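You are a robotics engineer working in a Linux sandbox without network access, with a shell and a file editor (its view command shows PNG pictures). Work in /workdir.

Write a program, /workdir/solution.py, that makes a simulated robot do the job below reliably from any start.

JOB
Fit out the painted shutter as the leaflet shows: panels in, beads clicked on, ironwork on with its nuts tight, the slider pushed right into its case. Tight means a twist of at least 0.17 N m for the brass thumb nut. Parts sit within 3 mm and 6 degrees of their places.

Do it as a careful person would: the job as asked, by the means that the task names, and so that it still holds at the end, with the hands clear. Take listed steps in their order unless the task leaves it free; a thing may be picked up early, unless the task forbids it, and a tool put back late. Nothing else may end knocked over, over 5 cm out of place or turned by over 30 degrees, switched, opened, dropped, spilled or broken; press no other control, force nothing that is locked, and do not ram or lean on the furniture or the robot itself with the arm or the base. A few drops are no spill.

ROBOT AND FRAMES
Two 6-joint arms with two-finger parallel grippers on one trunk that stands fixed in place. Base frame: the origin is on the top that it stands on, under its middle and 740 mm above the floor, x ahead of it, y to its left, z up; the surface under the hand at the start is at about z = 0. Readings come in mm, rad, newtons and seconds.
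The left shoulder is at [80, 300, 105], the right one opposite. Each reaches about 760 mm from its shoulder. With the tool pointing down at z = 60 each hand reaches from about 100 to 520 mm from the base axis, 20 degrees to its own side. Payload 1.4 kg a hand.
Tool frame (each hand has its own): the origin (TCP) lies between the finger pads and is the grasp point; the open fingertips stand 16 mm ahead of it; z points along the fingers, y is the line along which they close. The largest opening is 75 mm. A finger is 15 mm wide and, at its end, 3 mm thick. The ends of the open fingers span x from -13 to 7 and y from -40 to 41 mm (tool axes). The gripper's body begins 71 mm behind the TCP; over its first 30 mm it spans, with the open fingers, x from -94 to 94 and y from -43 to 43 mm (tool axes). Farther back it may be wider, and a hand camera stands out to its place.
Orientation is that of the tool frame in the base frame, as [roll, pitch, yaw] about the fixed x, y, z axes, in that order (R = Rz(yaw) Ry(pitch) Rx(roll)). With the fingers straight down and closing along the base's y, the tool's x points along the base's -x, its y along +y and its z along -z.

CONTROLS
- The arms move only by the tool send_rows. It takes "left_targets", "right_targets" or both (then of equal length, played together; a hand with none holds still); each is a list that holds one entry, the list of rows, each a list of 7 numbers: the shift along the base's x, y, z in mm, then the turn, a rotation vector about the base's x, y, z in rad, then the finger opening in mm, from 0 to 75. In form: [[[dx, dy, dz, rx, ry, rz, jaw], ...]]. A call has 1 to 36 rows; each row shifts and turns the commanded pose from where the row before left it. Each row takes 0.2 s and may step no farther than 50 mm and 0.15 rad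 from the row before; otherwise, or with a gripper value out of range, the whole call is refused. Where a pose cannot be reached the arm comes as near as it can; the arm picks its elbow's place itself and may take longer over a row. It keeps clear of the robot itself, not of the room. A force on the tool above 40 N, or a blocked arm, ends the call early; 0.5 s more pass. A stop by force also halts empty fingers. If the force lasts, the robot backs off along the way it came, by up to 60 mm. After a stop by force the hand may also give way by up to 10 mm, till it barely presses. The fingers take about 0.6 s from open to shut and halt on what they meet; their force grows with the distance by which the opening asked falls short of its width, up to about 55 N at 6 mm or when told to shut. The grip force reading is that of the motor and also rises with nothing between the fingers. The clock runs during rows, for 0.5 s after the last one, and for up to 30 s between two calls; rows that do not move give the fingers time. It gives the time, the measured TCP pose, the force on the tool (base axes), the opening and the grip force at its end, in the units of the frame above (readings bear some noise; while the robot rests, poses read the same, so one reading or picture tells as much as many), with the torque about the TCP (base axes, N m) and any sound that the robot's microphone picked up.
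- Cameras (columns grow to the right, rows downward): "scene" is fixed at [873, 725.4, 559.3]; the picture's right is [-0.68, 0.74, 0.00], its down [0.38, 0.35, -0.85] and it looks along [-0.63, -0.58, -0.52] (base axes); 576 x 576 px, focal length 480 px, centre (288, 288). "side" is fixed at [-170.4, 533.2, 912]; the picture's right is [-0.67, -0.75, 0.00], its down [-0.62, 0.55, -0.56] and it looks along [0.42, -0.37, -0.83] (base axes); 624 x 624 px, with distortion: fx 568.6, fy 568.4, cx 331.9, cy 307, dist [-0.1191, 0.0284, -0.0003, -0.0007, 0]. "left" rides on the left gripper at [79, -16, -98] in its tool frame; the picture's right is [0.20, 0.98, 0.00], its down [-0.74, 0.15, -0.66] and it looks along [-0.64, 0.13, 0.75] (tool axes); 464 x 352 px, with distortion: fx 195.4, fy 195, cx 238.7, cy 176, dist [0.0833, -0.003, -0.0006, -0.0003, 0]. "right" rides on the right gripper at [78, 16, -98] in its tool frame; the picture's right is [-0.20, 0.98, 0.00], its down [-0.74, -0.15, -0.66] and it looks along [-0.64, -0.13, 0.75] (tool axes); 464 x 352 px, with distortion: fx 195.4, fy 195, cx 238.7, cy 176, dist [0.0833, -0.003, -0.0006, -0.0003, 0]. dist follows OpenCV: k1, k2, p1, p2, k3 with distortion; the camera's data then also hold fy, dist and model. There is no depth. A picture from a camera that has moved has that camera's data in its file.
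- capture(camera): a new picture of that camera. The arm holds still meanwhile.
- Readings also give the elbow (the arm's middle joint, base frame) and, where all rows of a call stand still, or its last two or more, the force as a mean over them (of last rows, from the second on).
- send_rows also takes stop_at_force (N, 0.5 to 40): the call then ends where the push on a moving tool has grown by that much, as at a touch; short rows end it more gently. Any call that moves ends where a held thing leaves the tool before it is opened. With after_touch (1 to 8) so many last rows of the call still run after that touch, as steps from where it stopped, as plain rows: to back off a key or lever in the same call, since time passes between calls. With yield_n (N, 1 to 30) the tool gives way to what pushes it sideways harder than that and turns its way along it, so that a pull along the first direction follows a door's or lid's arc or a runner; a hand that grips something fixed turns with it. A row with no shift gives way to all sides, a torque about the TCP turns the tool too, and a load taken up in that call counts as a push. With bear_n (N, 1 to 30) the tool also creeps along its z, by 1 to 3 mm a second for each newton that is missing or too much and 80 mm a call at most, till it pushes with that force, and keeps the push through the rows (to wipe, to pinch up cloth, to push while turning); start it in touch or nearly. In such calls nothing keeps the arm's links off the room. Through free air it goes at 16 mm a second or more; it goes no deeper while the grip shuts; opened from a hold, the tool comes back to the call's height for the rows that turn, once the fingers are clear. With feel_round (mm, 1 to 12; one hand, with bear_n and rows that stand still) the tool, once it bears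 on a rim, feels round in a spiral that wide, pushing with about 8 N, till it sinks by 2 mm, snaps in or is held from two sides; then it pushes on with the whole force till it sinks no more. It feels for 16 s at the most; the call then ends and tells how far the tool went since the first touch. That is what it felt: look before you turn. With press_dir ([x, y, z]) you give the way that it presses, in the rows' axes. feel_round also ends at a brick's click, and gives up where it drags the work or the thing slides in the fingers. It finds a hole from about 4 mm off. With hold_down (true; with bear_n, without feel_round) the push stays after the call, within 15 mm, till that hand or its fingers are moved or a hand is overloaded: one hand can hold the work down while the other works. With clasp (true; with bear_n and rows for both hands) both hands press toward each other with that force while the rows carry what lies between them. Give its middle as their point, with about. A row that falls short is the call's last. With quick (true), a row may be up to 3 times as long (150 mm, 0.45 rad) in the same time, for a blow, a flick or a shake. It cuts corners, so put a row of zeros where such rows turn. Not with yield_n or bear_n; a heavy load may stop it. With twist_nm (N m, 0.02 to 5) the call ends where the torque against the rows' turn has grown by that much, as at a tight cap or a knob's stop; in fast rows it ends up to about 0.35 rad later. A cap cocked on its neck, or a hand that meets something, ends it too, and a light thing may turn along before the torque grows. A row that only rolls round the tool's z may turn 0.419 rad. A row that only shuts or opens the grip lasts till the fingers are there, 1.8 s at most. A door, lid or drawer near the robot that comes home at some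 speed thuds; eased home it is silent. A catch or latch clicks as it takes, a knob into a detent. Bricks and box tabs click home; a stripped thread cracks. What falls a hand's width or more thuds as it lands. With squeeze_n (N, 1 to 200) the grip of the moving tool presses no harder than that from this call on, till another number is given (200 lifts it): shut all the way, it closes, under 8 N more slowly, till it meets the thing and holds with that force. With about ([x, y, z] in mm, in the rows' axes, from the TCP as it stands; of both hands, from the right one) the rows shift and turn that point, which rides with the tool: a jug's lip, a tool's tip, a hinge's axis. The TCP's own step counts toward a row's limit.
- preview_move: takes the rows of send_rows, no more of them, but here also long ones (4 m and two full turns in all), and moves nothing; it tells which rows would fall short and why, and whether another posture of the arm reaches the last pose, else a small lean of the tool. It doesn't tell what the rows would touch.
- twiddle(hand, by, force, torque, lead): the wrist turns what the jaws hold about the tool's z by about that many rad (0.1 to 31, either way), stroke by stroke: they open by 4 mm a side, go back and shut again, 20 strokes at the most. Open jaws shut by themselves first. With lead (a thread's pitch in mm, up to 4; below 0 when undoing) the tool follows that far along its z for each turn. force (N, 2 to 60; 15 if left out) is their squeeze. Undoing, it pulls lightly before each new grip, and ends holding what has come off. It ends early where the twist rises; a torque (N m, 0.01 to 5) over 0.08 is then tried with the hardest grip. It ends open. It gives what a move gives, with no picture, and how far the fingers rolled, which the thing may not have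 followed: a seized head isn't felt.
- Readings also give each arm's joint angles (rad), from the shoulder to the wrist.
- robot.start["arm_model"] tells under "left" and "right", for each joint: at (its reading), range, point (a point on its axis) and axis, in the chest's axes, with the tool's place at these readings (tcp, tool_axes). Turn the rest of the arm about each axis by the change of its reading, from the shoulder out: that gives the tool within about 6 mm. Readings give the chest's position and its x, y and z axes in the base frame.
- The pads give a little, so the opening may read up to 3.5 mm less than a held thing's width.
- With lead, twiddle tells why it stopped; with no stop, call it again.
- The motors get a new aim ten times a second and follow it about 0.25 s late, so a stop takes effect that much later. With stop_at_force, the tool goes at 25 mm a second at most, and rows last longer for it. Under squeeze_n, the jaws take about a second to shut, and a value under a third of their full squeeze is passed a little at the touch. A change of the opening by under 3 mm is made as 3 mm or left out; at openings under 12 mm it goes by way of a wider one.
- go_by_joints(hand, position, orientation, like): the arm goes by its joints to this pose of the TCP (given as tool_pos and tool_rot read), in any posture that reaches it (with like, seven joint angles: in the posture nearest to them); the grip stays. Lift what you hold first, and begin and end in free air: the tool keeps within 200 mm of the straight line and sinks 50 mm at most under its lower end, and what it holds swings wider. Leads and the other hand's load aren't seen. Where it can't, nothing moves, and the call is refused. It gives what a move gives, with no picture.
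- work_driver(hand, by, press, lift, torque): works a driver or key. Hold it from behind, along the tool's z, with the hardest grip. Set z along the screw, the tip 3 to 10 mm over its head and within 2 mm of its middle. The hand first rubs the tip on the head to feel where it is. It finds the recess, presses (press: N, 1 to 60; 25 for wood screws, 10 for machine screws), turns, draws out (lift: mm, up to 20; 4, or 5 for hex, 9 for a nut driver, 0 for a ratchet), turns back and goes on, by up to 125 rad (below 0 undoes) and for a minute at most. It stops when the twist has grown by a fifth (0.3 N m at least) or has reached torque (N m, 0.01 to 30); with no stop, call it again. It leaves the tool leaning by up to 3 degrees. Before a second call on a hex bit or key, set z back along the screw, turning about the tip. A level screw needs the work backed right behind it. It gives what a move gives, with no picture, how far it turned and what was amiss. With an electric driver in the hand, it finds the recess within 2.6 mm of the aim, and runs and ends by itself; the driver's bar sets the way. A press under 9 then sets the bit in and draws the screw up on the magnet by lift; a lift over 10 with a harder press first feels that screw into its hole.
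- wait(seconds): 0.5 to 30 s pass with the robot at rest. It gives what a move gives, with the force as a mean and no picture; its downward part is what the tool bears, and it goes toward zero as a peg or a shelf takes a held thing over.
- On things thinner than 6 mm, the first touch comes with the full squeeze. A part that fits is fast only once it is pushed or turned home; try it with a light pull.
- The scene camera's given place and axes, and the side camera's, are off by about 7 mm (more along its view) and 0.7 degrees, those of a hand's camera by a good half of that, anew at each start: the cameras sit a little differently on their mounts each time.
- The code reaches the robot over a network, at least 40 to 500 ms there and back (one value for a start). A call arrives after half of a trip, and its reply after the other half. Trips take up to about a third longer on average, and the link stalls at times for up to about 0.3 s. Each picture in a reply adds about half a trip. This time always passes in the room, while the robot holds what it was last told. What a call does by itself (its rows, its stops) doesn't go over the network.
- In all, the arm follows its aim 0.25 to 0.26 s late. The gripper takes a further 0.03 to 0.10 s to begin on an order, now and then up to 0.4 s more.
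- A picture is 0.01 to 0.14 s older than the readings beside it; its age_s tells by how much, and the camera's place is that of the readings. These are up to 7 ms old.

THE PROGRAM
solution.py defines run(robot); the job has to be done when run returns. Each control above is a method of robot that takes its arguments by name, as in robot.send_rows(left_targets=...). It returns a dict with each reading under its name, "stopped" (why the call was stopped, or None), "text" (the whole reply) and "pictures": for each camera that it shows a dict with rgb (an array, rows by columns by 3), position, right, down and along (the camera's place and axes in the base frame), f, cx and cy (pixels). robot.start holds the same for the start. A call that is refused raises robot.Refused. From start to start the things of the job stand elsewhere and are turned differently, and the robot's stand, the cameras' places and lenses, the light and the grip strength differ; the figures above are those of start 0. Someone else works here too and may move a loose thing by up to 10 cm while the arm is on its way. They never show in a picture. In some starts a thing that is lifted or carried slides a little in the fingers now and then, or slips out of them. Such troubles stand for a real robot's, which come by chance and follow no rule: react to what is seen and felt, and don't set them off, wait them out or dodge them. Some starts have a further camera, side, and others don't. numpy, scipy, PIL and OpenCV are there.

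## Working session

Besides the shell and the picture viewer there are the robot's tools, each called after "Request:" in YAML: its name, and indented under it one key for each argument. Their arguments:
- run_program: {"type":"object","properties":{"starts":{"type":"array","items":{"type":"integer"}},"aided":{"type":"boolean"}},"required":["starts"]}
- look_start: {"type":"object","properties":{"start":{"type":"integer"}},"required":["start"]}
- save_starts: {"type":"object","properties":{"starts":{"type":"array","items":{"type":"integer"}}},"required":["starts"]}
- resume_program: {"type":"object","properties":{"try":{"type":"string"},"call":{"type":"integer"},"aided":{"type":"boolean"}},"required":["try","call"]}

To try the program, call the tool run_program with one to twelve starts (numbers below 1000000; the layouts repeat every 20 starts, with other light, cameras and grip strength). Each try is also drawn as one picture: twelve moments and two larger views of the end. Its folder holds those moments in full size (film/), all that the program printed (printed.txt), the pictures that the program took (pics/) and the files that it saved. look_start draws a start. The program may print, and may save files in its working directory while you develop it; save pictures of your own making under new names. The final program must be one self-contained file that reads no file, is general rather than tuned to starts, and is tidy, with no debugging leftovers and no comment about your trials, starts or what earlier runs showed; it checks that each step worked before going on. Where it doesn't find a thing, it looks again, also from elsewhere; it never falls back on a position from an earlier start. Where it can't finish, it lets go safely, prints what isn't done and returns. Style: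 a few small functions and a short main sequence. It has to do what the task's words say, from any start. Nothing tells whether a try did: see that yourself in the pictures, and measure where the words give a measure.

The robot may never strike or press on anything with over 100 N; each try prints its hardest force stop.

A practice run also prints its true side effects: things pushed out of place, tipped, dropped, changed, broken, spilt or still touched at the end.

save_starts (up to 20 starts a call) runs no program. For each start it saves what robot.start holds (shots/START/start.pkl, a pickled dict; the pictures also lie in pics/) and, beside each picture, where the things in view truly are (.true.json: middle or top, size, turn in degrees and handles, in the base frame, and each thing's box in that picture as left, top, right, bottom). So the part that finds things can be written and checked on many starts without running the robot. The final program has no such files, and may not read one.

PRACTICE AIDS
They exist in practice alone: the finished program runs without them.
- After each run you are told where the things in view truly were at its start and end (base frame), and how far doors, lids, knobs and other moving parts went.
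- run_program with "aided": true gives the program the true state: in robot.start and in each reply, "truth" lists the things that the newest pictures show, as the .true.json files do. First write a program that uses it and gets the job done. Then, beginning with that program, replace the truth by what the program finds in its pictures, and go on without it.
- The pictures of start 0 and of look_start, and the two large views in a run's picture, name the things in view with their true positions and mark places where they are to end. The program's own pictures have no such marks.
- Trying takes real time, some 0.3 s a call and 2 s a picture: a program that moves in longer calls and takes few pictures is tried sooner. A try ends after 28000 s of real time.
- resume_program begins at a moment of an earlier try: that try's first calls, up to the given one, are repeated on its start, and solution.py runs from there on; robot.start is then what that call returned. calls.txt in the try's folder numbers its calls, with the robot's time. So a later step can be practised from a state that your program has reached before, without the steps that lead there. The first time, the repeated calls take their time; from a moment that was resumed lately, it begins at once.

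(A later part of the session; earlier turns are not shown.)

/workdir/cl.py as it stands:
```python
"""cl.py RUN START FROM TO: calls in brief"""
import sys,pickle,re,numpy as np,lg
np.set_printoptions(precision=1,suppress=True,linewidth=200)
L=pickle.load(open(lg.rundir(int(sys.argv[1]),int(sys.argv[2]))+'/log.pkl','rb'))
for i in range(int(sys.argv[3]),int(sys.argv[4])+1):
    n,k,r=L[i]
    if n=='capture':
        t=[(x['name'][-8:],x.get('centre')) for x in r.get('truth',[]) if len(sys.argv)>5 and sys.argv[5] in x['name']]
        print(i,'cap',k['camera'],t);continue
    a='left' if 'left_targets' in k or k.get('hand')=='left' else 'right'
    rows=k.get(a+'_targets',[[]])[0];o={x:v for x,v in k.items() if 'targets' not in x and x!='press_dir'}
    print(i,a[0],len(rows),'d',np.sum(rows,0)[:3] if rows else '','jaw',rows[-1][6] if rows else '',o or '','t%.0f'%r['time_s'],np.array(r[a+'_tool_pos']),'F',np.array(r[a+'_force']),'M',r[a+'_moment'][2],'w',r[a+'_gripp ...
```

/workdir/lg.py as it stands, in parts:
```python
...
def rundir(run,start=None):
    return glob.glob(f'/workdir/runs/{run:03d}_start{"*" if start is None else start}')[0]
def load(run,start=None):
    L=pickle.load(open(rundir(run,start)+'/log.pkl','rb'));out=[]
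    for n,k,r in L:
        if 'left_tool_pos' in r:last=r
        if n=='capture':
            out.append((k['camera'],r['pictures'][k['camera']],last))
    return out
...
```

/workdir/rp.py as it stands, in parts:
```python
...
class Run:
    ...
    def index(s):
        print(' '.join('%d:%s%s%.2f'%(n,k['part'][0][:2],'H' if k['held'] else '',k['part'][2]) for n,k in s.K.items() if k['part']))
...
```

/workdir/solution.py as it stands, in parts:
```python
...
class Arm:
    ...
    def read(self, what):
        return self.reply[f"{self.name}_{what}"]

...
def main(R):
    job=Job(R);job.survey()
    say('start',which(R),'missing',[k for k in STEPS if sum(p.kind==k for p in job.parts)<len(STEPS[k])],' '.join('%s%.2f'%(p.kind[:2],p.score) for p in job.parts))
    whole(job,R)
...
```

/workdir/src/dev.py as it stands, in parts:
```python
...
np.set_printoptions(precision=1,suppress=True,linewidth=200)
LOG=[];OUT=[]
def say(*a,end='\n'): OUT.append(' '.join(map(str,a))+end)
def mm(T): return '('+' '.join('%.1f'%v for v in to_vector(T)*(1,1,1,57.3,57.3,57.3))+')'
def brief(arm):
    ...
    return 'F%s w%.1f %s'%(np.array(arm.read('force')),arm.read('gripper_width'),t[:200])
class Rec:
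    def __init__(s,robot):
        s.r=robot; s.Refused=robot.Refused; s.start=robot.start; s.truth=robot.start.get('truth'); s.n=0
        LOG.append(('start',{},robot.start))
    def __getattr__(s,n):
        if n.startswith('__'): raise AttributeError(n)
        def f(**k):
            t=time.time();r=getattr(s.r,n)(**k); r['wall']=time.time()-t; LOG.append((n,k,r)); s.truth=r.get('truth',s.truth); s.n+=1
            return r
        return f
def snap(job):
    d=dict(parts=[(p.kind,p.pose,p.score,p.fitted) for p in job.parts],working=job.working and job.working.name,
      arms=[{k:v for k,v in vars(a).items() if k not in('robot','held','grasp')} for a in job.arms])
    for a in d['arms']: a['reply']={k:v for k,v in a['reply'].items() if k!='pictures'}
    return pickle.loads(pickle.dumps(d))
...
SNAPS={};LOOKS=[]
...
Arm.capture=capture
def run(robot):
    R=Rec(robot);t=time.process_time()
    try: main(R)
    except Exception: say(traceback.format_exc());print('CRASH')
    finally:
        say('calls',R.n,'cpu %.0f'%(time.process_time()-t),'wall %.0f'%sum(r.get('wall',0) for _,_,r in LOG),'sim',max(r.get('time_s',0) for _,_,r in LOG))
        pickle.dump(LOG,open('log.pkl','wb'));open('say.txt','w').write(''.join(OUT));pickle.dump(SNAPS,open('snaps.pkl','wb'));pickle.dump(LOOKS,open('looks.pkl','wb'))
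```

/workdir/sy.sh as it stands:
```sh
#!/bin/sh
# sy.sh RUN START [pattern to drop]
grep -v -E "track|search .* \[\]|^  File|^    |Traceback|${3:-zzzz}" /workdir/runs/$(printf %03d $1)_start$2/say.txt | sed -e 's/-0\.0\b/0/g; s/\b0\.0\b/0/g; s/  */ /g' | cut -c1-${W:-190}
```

```bash
cd /workdir && cat >> lg.py <<'E'
import json,os
def picture(d,name):
    p=json.load(open(f'{d}/{name}.json'))
    p={k:np.array(v) if isinstance(v,list) else v for k,v in p.items()}
    p['rgb']=cv2.imread(f'{d}/{name}.png')[:,:,::-1].copy();return p
def stream(path):
    out=[]
    with open(path,'rb') as f:
        while True:
            try: out.append(pickle.load(f))
            except Exception: return out
class Pics(dict):
    def __init__(s,d,names): dict.__init__(s,names);s.d=d
    def __getitem__(s,c): return picture(s.d,dict.__getitem__(s,c))
def log(run,st):
    """Calls and replies of a try; pictures are loaded from pics/ when asked for."""
    d=rundir(run,st)
    if os.path.exists(d+'/log.pkl'): return pickle.load(open(d+'/log.pkl','rb'))
    L=stream(d+'/log.stream')
    names=sorted((f[:-4] for f in os.listdir(d+'/pics') if f.endswith('.png') and not f.startswith('000')),key=lambda f:int(f.split('_')[0]))
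    it=iter(names)
    for n,k,r in L:
        if n=='start': r['pictures']=Pics(d,{c:'pics/000_'+c for c in r['pictures']})
        elif n=='capture': r['pictures']=Pics(d,{k['camera']:'pics/'+next(it,'')})
    return L
E
cat > link2log.py <<'E'
import json,sys,glob,pickle,os
for d in glob.glob(f'runs/{int(sys.argv[1]):03d}_start*'):
    with open(d+'/log.stream','wb') as f:
        n=0
        while os.path.exists(f'{d}/.link/answer{n}'):
            a=json.load(open(f'{d}/.link/answer{n}'))
            c=json.load(open(f'{d}/.link/call{n}')) if n else dict(name='start',input={})
            a['slept']=c.get('slept');pickle.dump((c['name'],c['input'],a),f);n+=1
    print(d,n,a.get('time_s'))
E
python link2log.py 8
sed -i "s|^L=pickle.load.*|L=lg.log(int(sys.argv[1]),int(sys.argv[2]))|" cl.py
python - <<'E'
s=open('/workdir/src/dev.py').read()
s=s.replace('''LOG=[];OUT=[]
def say(*a,end='\\n'): OUT.append(' '.join(map(str,a))+end)''','''FILES={}
def out(name,mode='wb'):
    if name not in FILES: FILES[name]=open(name,mode)
    return FILES[name]
def keep(name,item): pickle.dump(item,out(name));out(name).flush()
def say(*a,end='\\n'): print(*a,end=end,file=out('say.txt','w'),flush=True)
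class Overtime(BaseException): pass
WALL=4500''')
a=s.index('class Rec:');b=s.index('def snap(')
s=s[:a]+'''def light(r): return {**r,'pictures':{c:None for c in r.get('pictures',{})}}
class Rec:
    def __init__(s,robot):
        s.r=robot; s.Refused=robot.Refused; s.start=robot.start; s.truth=robot.start.get('truth'); s.n=0; s.t0=time.time(); s.waited=s.sim=0
        keep('log.stream',('start',{},light(robot.start)))
    def __getattr__(s,n):
        if n.startswith('__'): raise AttributeError(n)
        def f(**k):
            t=time.time()
            if t-s.t0>WALL: raise Overtime
            r=getattr(s.r,n)(**k); r['wall']=time.time()-t; r['cpu']=time.process_time(); s.waited+=r['wall']; s.sim=r.get('time_s',s.sim)
            keep('log.stream',(n,k,light(r))); s.truth=r.get('truth',s.truth); s.n+=1
            return r
        return f
'''+s[b:]
a=s.index('def run(robot)')
s=s[:a]+'''def run(robot):
    R=Rec(robot);t=time.process_time()
    try: main(R)
    except Overtime: say('OVERTIME');print('OVERTIME')
    except Exception: say(traceback.format_exc());print('CRASH')
    finally:
        import resource
        say('calls',R.n,'cpu %.0f'%(time.process_time()-t),'waited %.0f'%R.waited,'wall %.0f'%(time.time()-R.t0),'sim',R.sim,'MB',resource.getrusage(0).ru_maxrss//1024)
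        pickle.dump(SNAPS,open('snaps.pkl','wb'));pickle.dump(LOOKS,open('looks.pkl','wb'))
'''
open('/workdir/src/dev.py','w').write(s)
E
cat > replay.py <<'E'
"""replay.py RUN START: runs the try's own program on its recorded replies, to get say.txt and looks.pkl"""
import sys,os,lg,pickle,numpy as np
run,st=int(sys.argv[1]),int(sys.argv[2]);d=lg.rundir(run,st);L=lg.log(run,st)
src=open(d+'/solution.py').read()
src=src.replace("LOG.append((n,k,r)); ","").replace("pickle.dump(LOG,open('log.pkl','wb'));","").replace("def say(*a,end='\\n'): OUT.append(' '.join(map(str,a))+end)","FO=open('say.txt','w')\ndef say(*a,end='\\n'): print(*a,end=end,file=FO,flush=True)").replace("open('say.txt','w').write(''.join(OUT));","")
os.chdir(d);g={};exec(compile(src,'sol','exec'),g)
def full(r): return {**r,'pictures':{c:r['pictures'][c] for c in r['pictures']}}
class Robot:
    class Refused(Exception):pass
    start=full(L[0][2]);n=0
    def __getattr__(s,name):
        def f(**k):
            s.n+=1
            if s.n>=len(L) or s.n>int(sys.argv[3]): raise RuntimeError('end of the record')
            n,kk,r=L[s.n]
            if n!=name or any(np.shape(k[a])!=np.shape(kk.get(a)) or (a.endswith('targets') and not np.allclose(k[a],kk[a],atol=.3)) for a in k): raise RuntimeError('diverged at %d'%s.n)
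            return full(r)
        return f
g['run'](Robot())
E
export OMP_NUM_THREADS=1 OPENBLAS_NUM_THREADS=1
(for s in 0 1 5 10 11 15; do python replay.py 8 $s 1100; done) > tmp/r1 2>&1 &
(for s in 18 3 19 17 2 16; do python replay.py 8 $s 1000; done) > tmp/r2 2>&1 &
sleep 100; W=170 ./sy.sh 8 0 | head -40; cat tmp/r1 tmp/r2
```

```text
runs/008_start10 1425 None
runs/008_start16 1388 None
runs/008_start0 1446 None
runs/008_start19 2714 None
runs/008_start17 1976 None
runs/008_start3 2006 None
runs/008_start5 1385 None
runs/008_start1 1614 3717.2
runs/008_start18 1934 None
runs/008_start2 1851 None
runs/008_start11 1584 3554.1
runs/008_start15 860 None
0.80 0.78 0.69 0.76 0.66 0.46 0.35 [-0.2 14. -0.6] [ 0. -0.9 0.2 0.2 0.8 0.9 -1. 3.8]
0.78 0.76 0.81 0.70 0.75 0.78 0.60 [ 5.6 8.1 -0.3] [-0. -1.6 -0.1 0.9 1.2 1.5 0.5 0.8]
start 0 missing [] lo0.93 lo0.92 lo0.92 lo0.92 ca0.86 ha0.83 sh0.90 pa0.82 sh0.89 pa0.81 sl0.83 nu0.90 hi0.81 nu0.87 hi0.80 nu0.84 nu0.84 sh0.77 nu0.80 sh0.66
panel 31 left tilt 0 cost 0 (-108.1 399.5 9.0 0 0 52.4) -> (0 85.0 26.7 0 0 -90.0)
 confirm 35 0.74 (-1.0 -0.4 0.2 0 0 0) 0.00
 confirm 37 0.69 (0.1 -0.5 0.1 0.1 -0.1 -0.1) 0.00
 at grip (-0.7 0.4 -0.7 0.2 0 -0.3) width 41.2 (-0.5 0.6 -0.2 -0.2 0 -0.3)
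 hover 54 (0.3 0.1 13.6 0.2 -0.1 0)
 in? 57 (-0.9 -0.1 0.5 -0.3 0.2 -0.1) F[ 0.9 -1.3 10.7] w41.2 
 result 63 0.67 1.00 (-0.4 -0.2 0.4 0.2 -0.2 -0.2)
panel 63 left tilt 5 cost 0 (37.4 429.5 9.1 0 -0.1 169.5) -> (0 -85.0 26.7 0 0 90.0)
 confirm 65 0.72 (-0.2 0 0.1 -0.1 0.1 0.2) 0.00
 confirm 67 0.84 (0.9 -0.1 -0.2 0 -0.1 0) 0.00
 at grip (0 0.1 0.4 0 -0.1 0.2) width 41.2 (-0.3 -0.3 0.8 0.3 0.1 0.1)
 hover 84 (-0.1 0.3 12.8 0.1 -0.1 0.1)
 in? 87 (0.9 0.6 0.7 -0.2 0.3 -0.1) F[ 0.9 -1.7 9.9] w41.2 
 result 93 0.73 1.00 (0.7 -0.1 0.5 -0.2 0.2 0)
long bead 93 right tilt 30 cost 1.0 (69.7 -305.8 9.0 0 0 89.9) -> (50.0 85.0 36.7 0 0 90.0)
 confirm 96 0.70 (0.2 -1.5 -0.1 -0.1 -0.1 0.1) 0.00
 confirm 98 0.69 (-0.7 -0.3 -0.1 -0.1 -0.1 -0.2) 0.00
 at grip (-0.2 -0.4 -0.9 0.2 -0.2 -0.4) width 17.1 (-0.1 -0.6 -0.4 0 -0.2 -0.3)
 hover 117 (0.4 0.6 6.7 -0.1 -0.1 0.1)
 in? 120 (1.4 0.4 0.1 -0.3 -0.5 -0.1) F[ 1.1 -0.5 9.5] w17.1 
 pressed 18 [49. 86.1 33.7] F[-2.5 -4. 18.8] w17.1 heard: snap
 result 128 0.78 1.00 (0.3 -0.5 0.3 0 -0.2 -0.1)
long bead 128 right tilt 20 cost 0.4 (-26.1 -305.4 9.0 0 0 89.8) -> (-50.0 85.0 36.7 0 0 90.0)
 confirm 130 0.73 (-0.7 -1.0 -0.2 -0.2 0 0) 0.00
 confirm 132 0.67 (0.4 -0.1 -0.1 0 -0.1 0.2) 0.00
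 at grip (-0.8 -0.2 0 0 -0.1 -0.7) width 17.1 (-2.0 -0.2 0.5 0.1 -0.1 -0.4)
 SLID (-1.8 0.4 0.6 -0.2 0.1 0.5) 0.17 0.69
 hover 153 (-0.9 0.9 7.3 0 0.1 0)
 in? 156 (0.3 0 -1.5 0.1 -0.4 0.1) F[-0.4 -0.6 8.1] w17.1 heard: snap
 result 162 0.85 1.00 (0.4 0.1 0.1 -0.2 -0.2 0.3)
long bead 162 right tilt 0 cost 0 (21.6 -305.7 9.0 0 0 89.9) -> (50.0 -85.0 36.7 0 0 90.0)
 confirm 164 0.80 (0.1 -1.4 -0.1 -0.1 0 0.2) 0.00
 confirm 166 0.78 (0.7 0.3 -0.1 0 0.1 0) 0.00
 at grip (-0.5 0.1 0.8 0.1 0 -0.1) width 17.1 (0.1 -0.9 0.4 0.1 0.1 0.1)
 hover 183 (0.6 -0.1 8.2 0 0.1 -0.1)
 in? 186 (-0.7 -1.3 -1.4 -0.4 -0.1 0.1) F[1.8 2.6 9.6] w17.1 
 result 192 0.63 1.00 (0.3 -0.5 0.1 0.1 0 0)
```

```bash
cd /workdir && cat > t15.py <<'E'
import lg,sys,numpy as np
# changes of the first fitted panel = moves of the frame
for st in map(int,sys.argv[2:]):
    L=lg.log(int(sys.argv[1]),st);last=None;t=0;print('START',st,len(L));first=None
    for i,(n,k,r) in enumerate(L):
        t=r.get('time_s') or t
        if first is None and k.get('squeeze_n')==22: first=i;print('  first nut stroke at',i,t)
        ps=sorted([x for x in r.get('truth',[]) if 'panel' in x['name']],key=lambda x:x['centre'][1])
        if len(ps)==2 and i>150 and n=='capture':
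            cur=np.array([p['centre']+[p['yaw']%180,p.get('tilt',0)] for p in ps])
            if last is None or abs(cur-last).max()>1.5: print('  ',i,t,cur.astype(int).tolist());last=cur
E
python t15.py 8 0 1 2 3 5 10 11 15 16 17 18 19
```

```text
START 0 1446
   162 275.1 [[327, -20, 38, 90, 0], [327, 150, 38, 90, 0]]
  first nut stroke at 526 815.0
   576 981.8 [[326, -21, 47, 90, 5], [324, 148, 61, 90, 5]]
   579 985.0 [[327, -20, 45, 90, 3], [326, 149, 55, 90, 3]]
   581 987.2 [[328, -20, 43, 90, 2], [327, 150, 50, 90, 2]]
   594 1019.9 [[327, -19, 42, 90, 2], [326, 151, 47, 90, 2]]
   599 1025.2 [[327, -20, 46, 90, 4], [326, 150, 58, 90, 4]]
   602 1028.4 [[328, -20, 43, 90, 3], [328, 150, 51, 90, 3]]
   612 1057.1 [[328, -19, 43, 90, 2], [327, 151, 49, 90, 2]]
   617 1062.4 [[327, -20, 46, 90, 4], [326, 150, 57, 90, 4]]
   621 1066.8 [[328, -19, 43, 90, 2], [327, 150, 50, 90, 2]]
   636 1104.5 [[328, -20, 42, 90, 2], [329, 150, 47, 90, 2]]
   660 1206.6 [[326, -19, 49, 91, 6], [322, 150, 66, 91, 6]]
   663 1209.9 [[328, -20, 46, 90, 4], [328, 150, 57, 90, 4]]
   668 1215.4 [[328, -19, 43, 90, 2], [329, 151, 50, 90, 2]]
   681 1247.7 [[327, -18, 43, 90, 2], [326, 152, 50, 90, 2]]
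   684 1250.9 [[327, -18, 45, 90, 4], [325, 152, 56, 91, 4]]
   689 1256.5 [[328, -18, 42, 90, 2], [327, 152, 47, 90, 2]]
   699 1285.4 [[327, -17, 42, 90, 2], [325, 153, 48, 91, 2]]
   748 1531.5 [[325, -18, 50, 91, 6], [322, 151, 67, 91, 6]]
   752 1535.7 [[327, -17, 46, 91, 4], [325, 152, 59, 91, 4]]
   757 1541.2 [[328, -17, 43, 90, 3], [328, 153, 51, 90, 3]]
   778 1588.7 [[327, -16, 42, 90, 2], [326, 154, 47, 90, 2]]
   796 1646.5 [[326, -16, 48, 91, 5], [323, 153, 63, 91, 5]]
   799 1649.6 [[327, -18, 47, 90, 4], [327, 152, 59, 90, 4]]
   804 1655.1 [[328, -17, 44, 90, 3], [329, 152, 51, 90, 3]]
   817 1687.0 [[327, -17, 43, 90, 3], [326, 153, 51, 90, 3]]
   820 1690.1 [[327, -17, 45, 90, 4], [327, 152, 56, 90, 4]]
   825 1695.5 [[327, -17, 44, 90, 2], [327, 153, 50, 90, 2]]
   840 1732.8 [[327, -17, 41, 90, 2], [327, 153, 47, 90, 2]]
   856 1788.6 [[327, -17, 51, 91, 7], [325, 152, 70, 91, 7]]
   858 1790.7 [[327, -16, 48, 90, 5], [326, 153, 62, 90, 5]]
   863 1796.2 [[328, -16, 44, 90, 3], [328, 154, 52, 90, 3]]
   879 1831.7 [[327, -16, 47, 90, 5], [326, 154, 60, 90, 5]]
   884 1837.2 [[328, -16, 44, 90, 3], [328, 154, 52, 90, 3]]
   900 1872.3 [[328, -16, 45, 90, 4], [327, 154, 56, 90, 4]]
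   905 1877.8 [[328, -15, 43, 90, 3], [328, 154, 51, 90, 3]]
   921 1917.0 [[329, -19, 42, 89, 2], [332, 151, 47, 89, 2]]
   942 1978.7 [[329, -13, 51, 89, 5], [333, 156, 66, 89, 5]]
   947 1984.3 [[329, -12, 46, 89, 4], [331, 158, 57, 89, 4]]
   952 1989.8 [[329, -12, 43, 89, 2], [331, 158, 50, 89, 2]]
   965 2022.0 [[327, -11, 43, 90, 2], [327, 159, 49, 90, 2]]
   969 2026.4 [[327, -13, 46, 90, 4], [327, 157, 58, 90, 4]]
   974 2032.0 [[328, -13, 44, 89, 3], [330, 156, 53, 89, 3]]
   1034 2146.0 [[327, -10, 42, 90, 2], [326, 160, 47, 90, 2]]
   1054 2206.0 [[328, -13, 50, 90, 6], [328, 156, 67, 90, 6]]
   1059 2211.5 [[328, -12, 47, 90, 4], [328, 157, 60, 90, 4]]
   1064 2217.0 [[328, -12, 43, 90, 3], [329, 157, 51, 90, 3]]
   1075 2246.8 [[326, -11, 43, 90, 2], [325, 158, 49, 90, 2]]
   1078 2250.0 [[326, -13, 46, 90, 4], [326, 157, 57, 90, 4]]
   1083 2255.5 [[327, -12, 42, 90, 2], [327, 157, 49, 90, 2]]
   1099 2290.8 [[327, -13, 46, 90, 4], [326, 157, 58, 90, 4]]
   1104 2296.3 [[328, -14, 43, 89, 2], [329, 156, 50, 89, 2]]
   1123 2338.1 [[330, -17, 47, 88, 3], [335, 153, 52, 88, 3]]
   1163 2432.8 [[331, -16, 50, 88, 0], [337, 154, 50, 88, 0]]
   1223 2558.3 [[330, -17, 47, 88, 3], [336, 153, 52, 88, 3]]
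   1279 2716.7 [[331, -17, 49, 88, 1], [336, 153, 51, 88, 1]]
   1326 2804.8 [[332, -17, 50, 88, 0], [338, 153, 50, 88, 0]]
   1345 2850.0 [[331, -17, 47, 88, 3], [336, 152, 52, 88, 3]]
START 1 1614
   157 290.7 [[327, -70, 38, 90, 0], [327, 100, 38, 90, 0]]
  first nut stroke at 637 1042.2
   856 1574.2 [[325, -69, 58, 90, 4], [325, 101, 50, 90, 4]]
   860 1578.4 [[325, -69, 53, 90, 3], [325, 101, 47, 90, 3]]
   865 1583.6 [[326, -70, 47, 90, 2], [326, 100, 44, 90, 2]]
   891 1661.0 [[327, -71, 38, 90, 0], [327, 99, 38, 90, 0]]
   908 1717.6 [[330, -72, 55, 90, 4], [329, 98, 49, 90, 4]]
   912 1721.7 [[327, -73, 53, 90, 4], [328, 97, 48, 90, 4]]
   917 1726.8 [[328, -73, 52, 90, 2], [328, 97, 48, 90, 2]]
   933 1761.5 [[330, -72, 54, 90, 4], [329, 98, 49, 90, 4]]
   938 1766.7 [[329, -72, 53, 90, 3], [329, 98, 47, 90, 3]]
   961 1809.3 [[331, -73, 50, 90, 0], [330, 97, 50, 90, 0]]
   977 1866.7 [[328, -70, 47, 91, 2], [327, 100, 42, 90, 2]]
   1024 1951.8 [[330, -70, 47, 91, 2], [328, 100, 42, 90, 2]]
   1048 1995.2 [[327, -72, 47, 90, 2], [327, 98, 41, 90, 2]]
   1089 2088.8 [[324, -69, 66, 90, 6], [324, 100, 54, 90, 6]]
   1094 2093.9 [[326, -71, 57, 90, 4], [326, 99, 49, 90, 4]]
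   1099 2099.0 [[326, -72, 52, 90, 3], [326, 98, 47, 90, 3]]
   1120 2141.0 [[327, -72, 47, 90, 2], [327, 97, 41, 90, 2]]
   1399 2893.4 [[214, -24, 48, 71, 2], [269, 136, 42, 71, 2]]
   1418 2955.8 [[181, -18, 57, 76, 10], [223, 146, 59, 76, 10]]
   1421 2959.4 [[179, -18, 52, 75, 5], [223, 145, 49, 75, 5]]
   1435 2985.6 [[180, -18, 50, 75, 3], [223, 146, 46, 75, 3]]
   1440 2994.0 [[180, -18, 48, 74, 2], [225, 145, 42, 74, 2]]
   1470 3114.4 [[176, -17, 54, 75, 8], [221, 146, 55, 75, 8]]
   1473 3118.1 [[181, -18, 48, 75, 2], [226, 145, 42, 75, 2]]
   1578 3463.4 [[179, -19, 48, 74, 2], [225, 143, 42, 74, 2]]
   1597 3577.4 [[174, -30, 48, 71, 2], [230, 130, 42, 71, 2]]
START 2 1851
   156 277.3 [[327, -20, 38, 90, 0], [327, 150, 38, 90, 0]]
  first nut stroke at 1316 2361.1
   1380 2594.1 [[327, -21, 48, 90, 4], [326, 148, 61, 90, 4]]
   1382 2596.3 [[327, -21, 45, 90, 3], [326, 149, 55, 90, 3]]
   1387 2601.8 [[327, -20, 42, 90, 2], [326, 150, 48, 90, 2]]
   1402 2635.8 [[327, -19, 44, 90, 2], [326, 151, 51, 90, 2]]
   1407 2641.2 [[327, -18, 42, 90, 2], [325, 152, 47, 90, 2]]
   1423 2676.6 [[327, -19, 46, 90, 3], [327, 151, 56, 90, 3]]
   1428 2682.1 [[327, -18, 43, 90, 3], [326, 152, 51, 90, 3]]
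   1446 2725.3 [[329, -19, 42, 89, 2], [331, 150, 47, 89, 2]]
   1467 2786.8 [[325, -14, 46, 92, 4], [320, 155, 59, 91, 4]]
   1472 2792.2 [[328, -18, 45, 90, 3], [329, 152, 55, 90, 3]]
   1477 2797.6 [[328, -18, 43, 90, 3], [329, 152, 51, 90, 3]]
   1490 2829.7 [[327, -17, 42, 90, 2], [327, 153, 49, 90, 2]]
   1494 2834.1 [[327, -17, 46, 90, 4], [325, 152, 57, 90, 4]]
   1499 2839.5 [[328, -17, 43, 90, 2], [328, 152, 50, 90, 2]]
   1510 2869.2 [[327, -17, 42, 90, 2], [326, 153, 48, 90, 2]]
   1514 2873.5 [[326, -17, 45, 91, 4], [324, 153, 56, 91, 4]]
   1519 2878.8 [[327, -17, 42, 90, 2], [326, 153, 48, 90, 2]]
   1537 2918.4 [[327, -54, 42, 88, 2], [331, 115, 47, 88, 2]]
START 3 2006
   158 284.9 [[327, 30, 38, 90, 0], [327, 200, 38, 90, 0]]
  first nut stroke at 1083 1830.4
   1138 2013.9 [[325, 32, 46, 92, 4], [321, 202, 58, 92, 4]]
   1140 2016.0 [[327, 31, 44, 91, 3], [325, 201, 53, 91, 3]]
   1143 2019.2 [[327, 32, 42, 90, 2], [327, 202, 47, 90, 2]]
   1156 2051.5 [[326, 33, 42, 91, 2], [325, 203, 48, 91, 2]]
   1161 2057.1 [[326, 33, 46, 91, 4], [323, 202, 58, 91, 4]]
   1166 2062.6 [[327, 33, 44, 90, 3], [326, 202, 52, 90, 3]]
   1181 2096.5 [[327, 32, 45, 90, 4], [327, 202, 56, 90, 4]]
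   1186 2102.0 [[327, 33, 43, 90, 3], [326, 203, 50, 90, 3]]
   1197 2126.4 [[327, 34, 42, 91, 2], [326, 204, 47, 91, 2]]
   1224 2233.8 [[326, 33, 50, 91, 6], [323, 202, 69, 91, 6]]
   1227 2237.0 [[327, 34, 46, 91, 4], [325, 204, 58, 91, 4]]
   1232 2242.4 [[328, 34, 44, 90, 3], [327, 204, 52, 90, 3]]
   1245 2274.4 [[327, 36, 43, 91, 3], [325, 205, 51, 91, 3]]
   1250 2279.9 [[326, 36, 45, 91, 4], [323, 205, 56, 91, 4]]
   1253 2283.1 [[327, 35, 43, 91, 2], [326, 205, 50, 91, 2]]
   1266 2315.3 [[326, 37, 42, 91, 2], [324, 206, 49, 91, 2]]
   1270 2319.6 [[326, 35, 47, 91, 4], [324, 204, 59, 91, 4]]
   1275 2325.0 [[328, 34, 45, 90, 3], [327, 204, 53, 90, 3]]
   1292 2366.4 [[333, 27, 50, 88, 0], [340, 196, 50, 87, 0]]
   1377 2563.7 [[344, 38, 45, 82, 3], [367, 206, 46, 82, 3]]
   1399 2607.4 [[340, 33, 45, 83, 3], [361, 202, 45, 83, 3]]
   1429 2681.5 [[330, 44, 49, 89, 5], [333, 213, 63, 89, 5]]
   1434 2686.9 [[330, 43, 46, 88, 3], [335, 213, 54, 88, 3]]
   1439 2692.3 [[326, 30, 44, 91, 3], [324, 200, 52, 91, 3]]
   1452 2724.3 [[326, 32, 43, 91, 3], [322, 201, 50, 91, 3]]
   1457 2729.7 [[326, 31, 45, 91, 4], [323, 200, 56, 91, 4]]
   1460 2733.0 [[327, 31, 43, 91, 3], [325, 200, 51, 91, 3]]
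   1473 2765.0 [[327, 32, 43, 91, 2], [324, 202, 50, 91, 2]]
   1478 2770.5 [[327, 32, 45, 91, 4], [323, 201, 56, 91, 4]]
   1483 2775.9 [[327, 32, 43, 91, 2], [324, 202, 50, 91, 2]]
   1500 2816.3 [[329, 31, 42, 89, 2], [331, 200, 47, 89, 2]]
   1517 2872.7 [[328, 34, 50, 90, 6], [326, 203, 68, 90, 6]]
   1522 2878.2 [[328, 36, 46, 90, 4], [327, 206, 57, 90, 4]]
   1527 2883.6 [[329, 36, 42, 90, 2], [330, 206, 49, 90, 2]]
   1540 2915.8 [[328, 37, 43, 90, 2], [327, 207, 49, 90, 2]]
   1543 2918.9 [[327, 37, 45, 91, 4], [325, 207, 56, 91, 4]]
   1548 2924.4 [[327, 37, 43, 90, 2], [326, 207, 50, 91, 2]]
   1560 2955.3 [[327, 39, 42, 91, 2], [324, 209, 48, 91, 2]]
   1564 2959.8 [[327, 37, 47, 91, 4], [325, 207, 59, 91, 4]]
   1569 2965.2 [[328, 37, 43, 90, 2], [327, 207, 50, 90, 2]]
   1587 3007.8 [[336, 27, 50, 86, 0], [346, 197, 50, 86, 0]]
   1604 3064.7 [[327, 36, 47, 91, 4], [325, 205, 59, 91, 4]]
   1607 3067.9 [[329, 35, 44, 90, 3], [328, 205, 54, 90, 3]]
   1612 3073.3 [[328, 36, 42, 90, 2], [327, 206, 48, 90, 2]]
   1630 3110.7 [[327, 37, 45, 91, 3], [324, 206, 56, 91, 3]]
   1635 3116.2 [[328, 37, 42, 91, 2], [325, 207, 48, 91, 2]]
   1685 3221.9 [[328, 36, 50, 90, 6], [326, 204, 69, 91, 6]]
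   1690 3227.4 [[329, 37, 46, 90, 4], [327, 206, 57, 90, 4]]
   1695 3232.8 [[329, 37, 44, 90, 3], [327, 207, 52, 90, 3]]
   1706 3262.3 [[328, 38, 43, 90, 2], [326, 208, 49, 91, 2]]
   1709 3265.5 [[328, 38, 45, 91, 4], [325, 207, 56, 91, 4]]
   1713 3269.8 [[328, 38, 43, 91, 2], [325, 208, 50, 91, 2]]
   1730 3306.3 [[327, 39, 46, 91, 3], [323, 208, 55, 91, 3]]
   1734 3310.5 [[328, 39, 44, 90, 2], [326, 208, 49, 91, 2]]
   1749 3346.9 [[327, 40, 42, 91, 2], [323, 210, 47, 91, 2]]
   1785 3468.5 [[324, 48, 42, 92, 2], [317, 218, 47, 92, 2]]
   2001 3905.2 [[322, 46, 42, 94, 2], [310, 215, 47, 94, 2]]
START 5 1385
   159 288.2 [[327, -320, 38, 90, 0], [327, -151, 38, 90, 0]]
  first nut stroke at 533 840.1
   596 1041.4 [[326, -320, 45, 91, 4], [324, -150, 56, 91, 4]]
   599 1044.6 [[326, -320, 44, 90, 3], [326, -151, 52, 90, 3]]
   603 1048.8 [[327, -320, 42, 90, 2], [326, -150, 47, 90, 2]]
   621 1088.5 [[325, -318, 42, 91, 2], [322, -149, 47, 91, 2]]
   644 1149.7 [[323, -317, 49, 92, 6], [316, -149, 65, 92, 6]]
   649 1158.6 [[322, -316, 45, 92, 3], [316, -147, 55, 92, 3]]
   654 1164.0 [[325, -318, 42, 91, 2], [323, -148, 47, 91, 2]]
   714 1399.2 [[323, -317, 49, 92, 5], [316, -149, 64, 92, 5]]
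   719 1408.1 [[323, -316, 43, 92, 2], [316, -146, 50, 92, 2]]
   724 1413.5 [[327, -321, 42, 90, 2], [328, -151, 46, 90, 2]]
   737 1445.9 [[327, -320, 43, 90, 2], [327, -151, 48, 90, 2]]
   741 1452.7 [[327, -320, 38, 90, 0], [327, -151, 38, 90, 0]]
   760 1512.7 [[325, -319, 45, 91, 3], [321, -149, 55, 91, 3]]
   763 1515.8 [[326, -319, 43, 91, 2], [325, -150, 48, 90, 2]]
   784 1556.3 [[325, -319, 48, 91, 3], [323, -150, 53, 90, 3]]
   789 1561.6 [[326, -320, 44, 91, 2], [325, -150, 51, 90, 2]]
   800 1585.1 [[326, -319, 42, 91, 2], [324, -150, 47, 91, 2]]
   822 1645.1 [[329, -393, 44, 88, 2], [334, -224, 51, 88, 2]]
   832 1659.4 [[329, -392, 38, 88, 0], [334, -223, 38, 88, 0]]
   855 1725.0 [[340, -331, 47, 94, 4], [327, -162, 60, 94, 4]]
   860 1730.4 [[346, -321, 45, 94, 3], [334, -152, 54, 94, 3]]
   865 1735.8 [[346, -320, 42, 95, 2], [332, -151, 49, 95, 2]]
   883 1773.8 [[345, -320, 44, 95, 3], [329, -151, 53, 95, 3]]
   888 1779.1 [[345, -321, 42, 95, 2], [331, -152, 49, 95, 2]]
   905 1815.5 [[345, -322, 45, 95, 3], [331, -153, 56, 95, 3]]
   910 1821.0 [[346, -322, 43, 95, 2], [333, -153, 51, 94, 2]]
   929 1860.3 [[332, -383, 45, 87, 2], [342, -214, 50, 86, 2]]
   939 1872.1 [[330, -389, 42, 88, 2], [337, -220, 47, 87, 2]]
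START 10 1425
   156 267.5 [[327, -120, 38, 90, 0], [327, 50, 38, 90, 0]]
START 11 1584
   156 241.9 [[277, 80, 38, 90, 0], [277, 250, 38, 90, 0]]
  first nut stroke at 509 732.4
   569 942.7 [[277, 78, 47, 90, 5], [277, 247, 62, 90, 5]]
   574 947.4 [[277, 79, 45, 90, 3], [277, 249, 55, 90, 3]]
   576 949.2 [[277, 80, 43, 90, 2], [278, 249, 50, 90, 2]]
   586 976.5 [[276, 81, 43, 90, 2], [276, 251, 50, 91, 2]]
   591 981.4 [[276, 81, 45, 90, 3], [276, 250, 55, 91, 3]]
   596 986.1 [[277, 80, 43, 90, 2], [278, 250, 50, 90, 2]]
   609 1016.2 [[276, 82, 43, 91, 3], [274, 251, 50, 91, 3]]
   614 1021.0 [[276, 81, 47, 90, 4], [275, 250, 58, 91, 4]]
   619 1025.7 [[277, 80, 44, 90, 2], [278, 250, 51, 90, 2]]
   649 1085.3 [[277, 81, 41, 90, 2], [278, 251, 47, 90, 2]]
   699 1186.4 [[277, 88, 42, 90, 2], [278, 258, 47, 90, 2]]
   882 1707.9 [[276, 88, 56, 90, 5], [276, 258, 59, 91, 5]]
   884 1709.7 [[277, 88, 53, 91, 4], [277, 258, 56, 91, 4]]
   886 1711.5 [[277, 88, 48, 90, 3], [277, 258, 52, 90, 3]]
   902 1744.9 [[275, 87, 52, 90, 3], [276, 257, 55, 90, 3]]
   906 1748.7 [[276, 87, 49, 90, 3], [276, 257, 53, 90, 3]]
   968 1916.5 [[277, 91, 42, 90, 2], [278, 261, 47, 90, 2]]
   1120 2612.8 [[283, 84, 51, 91, 5], [282, 254, 56, 91, 5]]
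   1127 2619.5 [[284, 84, 48, 91, 3], [283, 254, 53, 91, 3]]
   1140 2650.3 [[286, 85, 48, 91, 3], [283, 255, 53, 91, 3]]
   1144 2656.3 [[288, 87, 50, 91, 0], [284, 257, 50, 91, 0]]
   1271 2964.9 [[290, 88, 50, 91, 0], [285, 257, 50, 91, 0]]
   1289 2999.9 [[302, 93, 50, 94, 0], [290, 262, 50, 94, 0]]
START 15 860
   153 260.5 [[277, 30, 38, 90, 0], [277, 200, 38, 90, 0]]
START 16 1388
   155 271.6 [[327, -70, 38, 90, 0], [327, 100, 38, 90, 0]]
  first nut stroke at 857 1338.5
START 17 1976
   151 268.5 [[327, -320, 38, 90, 0], [327, -150, 38, 90, 0]]
  first nut stroke at 953 1923.6
   1092 2312.3 [[328, -319, 55, 90, 4], [327, -149, 49, 90, 4]]
   1094 2314.1 [[328, -319, 51, 90, 4], [328, -149, 48, 91, 4]]
   1099 2318.9 [[330, -319, 46, 90, 3], [328, -149, 45, 91, 3]]
   1114 2351.3 [[328, -318, 55, 90, 4], [327, -148, 49, 91, 4]]
   1119 2356.1 [[330, -318, 47, 91, 3], [328, -148, 46, 91, 3]]
   1132 2386.6 [[328, -318, 50, 90, 3], [327, -148, 47, 91, 3]]
   1137 2391.4 [[327, -318, 55, 90, 4], [326, -148, 50, 91, 4]]
   1142 2396.2 [[327, -319, 50, 90, 4], [326, -149, 47, 91, 4]]
   1160 2439.9 [[319, -322, 47, 88, 2], [324, -153, 42, 88, 2]]
   1178 2499.8 [[329, -319, 54, 91, 4], [327, -150, 48, 91, 4]]
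   1187 2508.2 [[327, -320, 50, 90, 2], [326, -150, 45, 90, 2]]
   1210 2548.6 [[326, -319, 47, 90, 2], [326, -150, 41, 90, 2]]
   1269 2804.4 [[327, -318, 63, 90, 5], [326, -148, 54, 90, 5]]
   1271 2806.2 [[328, -319, 54, 90, 3], [327, -149, 48, 90, 3]]
   1276 2810.9 [[329, -319, 52, 90, 2], [327, -150, 48, 91, 2]]
   1291 2842.9 [[328, -319, 56, 90, 4], [326, -149, 49, 90, 4]]
   1296 2847.6 [[327, -319, 53, 90, 3], [326, -150, 47, 90, 3]]
   1318 2900.4 [[326, -320, 47, 90, 2], [326, -150, 41, 90, 2]]
   1334 2953.4 [[328, -318, 62, 91, 6], [326, -149, 54, 91, 6]]
   1337 2956.3 [[328, -320, 53, 90, 3], [327, -150, 48, 90, 3]]
   1358 2993.9 [[327, -319, 57, 90, 4], [326, -150, 49, 90, 4]]
   1363 2998.7 [[326, -320, 53, 90, 3], [326, -150, 47, 90, 3]]
   1381 3033.7 [[327, -318, 58, 90, 4], [325, -149, 51, 90, 4]]
   1386 3038.4 [[325, -318, 52, 90, 3], [325, -149, 47, 90, 3]]
   1401 3073.1 [[326, -318, 38, 90, 0], [326, -149, 38, 90, 0]]
   1417 3126.7 [[325, -316, 60, 90, 4], [325, -147, 49, 90, 4]]
   1420 3129.5 [[326, -317, 55, 90, 3], [326, -148, 47, 90, 3]]
   1422 3131.2 [[326, -318, 49, 90, 2], [326, -148, 44, 90, 2]]
   1435 3161.3 [[326, -318, 51, 90, 3], [326, -148, 46, 90, 3]]
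   1438 3164.1 [[326, -317, 55, 90, 3], [325, -148, 48, 90, 3]]
   1443 3168.9 [[326, -318, 52, 90, 3], [326, -148, 46, 90, 3]]
   1464 3204.8 [[326, -319, 44, 90, 3], [325, -149, 44, 90, 3]]
   1480 3258.0 [[327, -317, 60, 90, 5], [326, -147, 53, 90, 5]]
   1483 3260.9 [[326, -318, 53, 90, 4], [326, -149, 49, 90, 4]]
   1488 3265.6 [[327, -318, 48, 90, 3], [327, -149, 46, 90, 3]]
   1511 3310.7 [[327, -319, 44, 90, 3], [326, -149, 44, 90, 3]]
   1529 3365.9 [[326, -317, 59, 90, 5], [325, -148, 52, 90, 5]]
   1533 3369.7 [[326, -318, 52, 90, 5], [325, -149, 50, 90, 5]]
   1538 3374.5 [[328, -318, 48, 90, 4], [326, -148, 47, 90, 4]]
   1553 3406.3 [[326, -317, 54, 90, 4], [325, -147, 49, 90, 4]]
   1558 3411.0 [[327, -317, 48, 91, 4], [326, -147, 47, 91, 4]]
   1576 3446.0 [[326, -317, 53, 90, 4], [325, -147, 49, 90, 4]]
   1581 3450.7 [[327, -317, 47, 91, 4], [325, -147, 47, 91, 4]]
   1597 3486.4 [[327, -317, 45, 90, 3], [325, -147, 45, 90, 3]]
   1616 3542.7 [[325, -315, 64, 90, 5], [325, -146, 53, 90, 5]]
   1620 3546.5 [[326, -317, 53, 90, 4], [325, -147, 48, 90, 4]]
   1625 3551.3 [[326, -317, 50, 90, 3], [325, -148, 47, 90, 3]]
   1652 3614.4 [[327, -318, 38, 90, 0], [326, -148, 38, 90, 0]]
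   1668 3667.5 [[325, -317, 56, 90, 4], [325, -147, 49, 90, 4]]
   1675 3674.1 [[327, -318, 47, 90, 3], [326, -148, 45, 90, 3]]
   1688 3704.4 [[326, -317, 51, 90, 3], [326, -147, 47, 90, 3]]
   1691 3707.1 [[326, -316, 58, 90, 4], [326, -147, 49, 90, 4]]
   1693 3708.9 [[326, -317, 51, 90, 3], [326, -147, 47, 90, 3]]
   1731 3752.0 [[327, -318, 44, 90, 3], [326, -148, 44, 90, 3]]
   1891 4167.9 [[319, -318, 55, 90, 8], [319, -147, 55, 90, 8]]
   1896 4172.7 [[317, -318, 50, 90, 6], [317, -148, 50, 90, 6]]
   1901 4177.7 [[316, -318, 47, 90, 4], [316, -148, 47, 90, 4]]
   1914 4208.0 [[317, -317, 49, 90, 5], [317, -147, 49, 90, 5]]
   1916 4209.8 [[313, -316, 51, 89, 6], [315, -146, 51, 89, 6]]
   1921 4214.7 [[312, -316, 48, 89, 5], [314, -146, 48, 89, 5]]
   1934 4244.9 [[312, -316, 50, 89, 5], [315, -146, 50, 89, 5]]
   1936 4246.8 [[312, -315, 52, 89, 6], [315, -145, 52, 89, 6]]
   1941 4251.6 [[310, -315, 48, 89, 4], [314, -145, 48, 89, 4]]
   1952 4277.8 [[309, -315, 45, 89, 3], [313, -145, 46, 89, 3]]
   1971 4337.5 [[322, -319, 44, 90, 3], [322, -149, 44, 90, 3]]
START 18 1934
   151 340.3 [[327, 30, 38, 90, 0], [327, 200, 38, 90, 0]]
  first nut stroke at 850 1709.7
   1138 2280.3 [[328, 27, 38, 90, 0], [329, 197, 38, 90, 0]]
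   1182 2380.6 [[332, 24, 54, 88, 7], [337, 193, 54, 88, 7]]
   1187 2389.4 [[335, 25, 45, 89, 3], [339, 195, 45, 89, 3]]
   1319 2631.0 [[331, 24, 45, 88, 3], [337, 193, 45, 88, 3]]
   1467 3020.1 [[335, 22, 45, 88, 3], [340, 192, 45, 88, 3]]
   1488 3064.4 [[342, 18, 45, 89, 3], [346, 188, 45, 89, 3]]
   1811 3836.9 [[344, 17, 45, 89, 3], [347, 187, 45, 89, 3]]
START 19 2714
   152 252.1 [[327, -20, 38, 90, 0], [327, 150, 38, 90, 0]]
  first nut stroke at 1807 2666.0
   1922 2960.3 [[328, -20, 53, 90, 3], [328, 149, 47, 90, 3]]
   1950 3007.1 [[328, -21, 50, 90, 0], [329, 148, 50, 90, 0]]
   1966 3060.4 [[326, -20, 45, 90, 3], [328, 149, 45, 90, 3]]
   1986 3118.5 [[326, -18, 59, 90, 5], [327, 151, 53, 90, 5]]
   1989 3121.2 [[326, -19, 56, 90, 5], [327, 150, 51, 90, 5]]
   1994 3126.0 [[326, -20, 52, 90, 4], [327, 149, 48, 90, 4]]
   2030 3183.7 [[327, -20, 45, 90, 3], [328, 149, 45, 90, 3]]
   2050 3240.6 [[326, -19, 58, 90, 6], [326, 150, 54, 90, 6]]
   2055 3245.4 [[326, -19, 55, 90, 5], [327, 150, 51, 90, 5]]
   2057 3247.2 [[327, -20, 52, 90, 4], [328, 149, 48, 90, 4]]
   2075 3267.6 [[328, -20, 44, 90, 3], [329, 149, 44, 90, 3]]
```

```bash
cd /workdir && for s in 0 1; do echo == $s; W=230 ./sy.sh 8 $s "confirm|hover" | awk '/^nut/{f=1} f' | head -24; done; cat tmp/r1 tmp/r2
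```

```text
== 0
nut 480 right tilt 0 cost 3.5 (-113.7 -372.3 9.0 0 0 0.3) -> (-185.0 -240.0 0 0 0 45.0)
 at grip (-0.2 -0.2 0.5 0.2 -0.3 -0.3) width 22.9 (-0.3 -0.5 0.3 0.1 -0.1 -0.2)
 set down 496 (-0.2 -0.9 24.8 0.1 0.1 -0.1) F[0.1 1. 0.4] w22.9 right hand out of reach, approached as far as the arm can: row 1 (row 1: the arm would meet the robot's body; short by 28.0 mm and 0 rad)
nut 500 left tilt 0 cost 0.4 (-184.5 -240.7 0 0 0 44.9) -> (88.3 125.0 39.7 0 0 120.0)
 at grip (1.0 -0.3 -0.9 0 0.1 0.2) width 22.6 (1.1 -0.4 -0.8 0.1 0.1 0.2)
 in? 524 (-0.5 0.4 6.5 -0.1 0.7 0) F[0.2 0.6 9.5] w22.6 
 stroke 35 0 
 stop 11 [-0.03, 0, -0.01] F[-0.1 0.2 -0.1] w0.0 row 10: the held thing left the tool 
 stop 12 [-0.03, -0.03, 0.03] F[ 0.4 1.1 -0.2] w0.0 row 7: the held thing left the tool 
 stop 13 [-0.03, 0.01, -0.02] F[-0.2 -0.2 0.5] w0.0 row 10: the held thing left the tool strokes 13 False 
 TROUBLE 557 it does not sit fast in its place F[ 0.8 -0.1 -0.3] w75.0 
 locate 564 nut 3 0.75 0.53 0.09 (88.7 125.3 40.8 -0.8 -1.4 -0.7)
nut 564 left tilt 2 cost 0.4 (88.7 125.3 40.8 -0.5 -1.6 -20.7) -> (88.3 125.0 39.7 0 0 0)
 at grip (-0.8 -0.3 0.6 -0.2 0 0.1) width 22.3 (-0.6 0.2 0.4 -0.3 0 0.4)
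 in? 588 (-1.5 0 10.6 0 0.2 -0.2) F[-0.1 -1.1 -3.5] w22.3 
 in? 589 (-1.3 0.8 13.4 2.0 1.6 0.6) F[ 0. -0.2 -7.1] w22.3 went since the first touch: [0, 0, 1.7]
 in? 591 (-2.5 -0.6 12.1 -0.2 0.4 -0.3) F[-1.3 1.2 -4. ] w22.3 
 SLID (0 -0.2 4.7 0.3 2.5 0) 0.24 0.68
 in? 606 (-0.6 0.7 9.3 0.2 0.2 -0.1) F[ 0.3 0.1 -5. ] w22.3 
 in? 607 (-0.7 2.4 11.6 1.5 1.2 -0.7) F[ 0. -2.1 -13.5] w22.3 went since the first touch: [-0.2, 0.1, 1.3]
 in? 609 (-1.2 2.1 10.4 0.7 0.6 -0.1) F[-2.3 0.5 -6.6] w22.3 
 in? 625 (-1.3 0.7 10.5 0.1 0.3 0.2) F[-2.5 0.2 -5.8] w22.3 
 in? 626 (-2.2 -0.2 11.9 2.7 3.0 -0.4) F[-1.3 2.4 -8.9] w22.3 went since the first touch: [0.2, -0.2, 1.0]
 in? 628 (-2.7 0.8 11.5 1.9 1.9 0.2) F[-2.2 -0.3 -4.9] w22.3 
== 1
FAILED long bead 0 it lies otherwise than it seemed
CRASHgrep: /workdir/runs/008_start1/say.txt: No such file or directory
```

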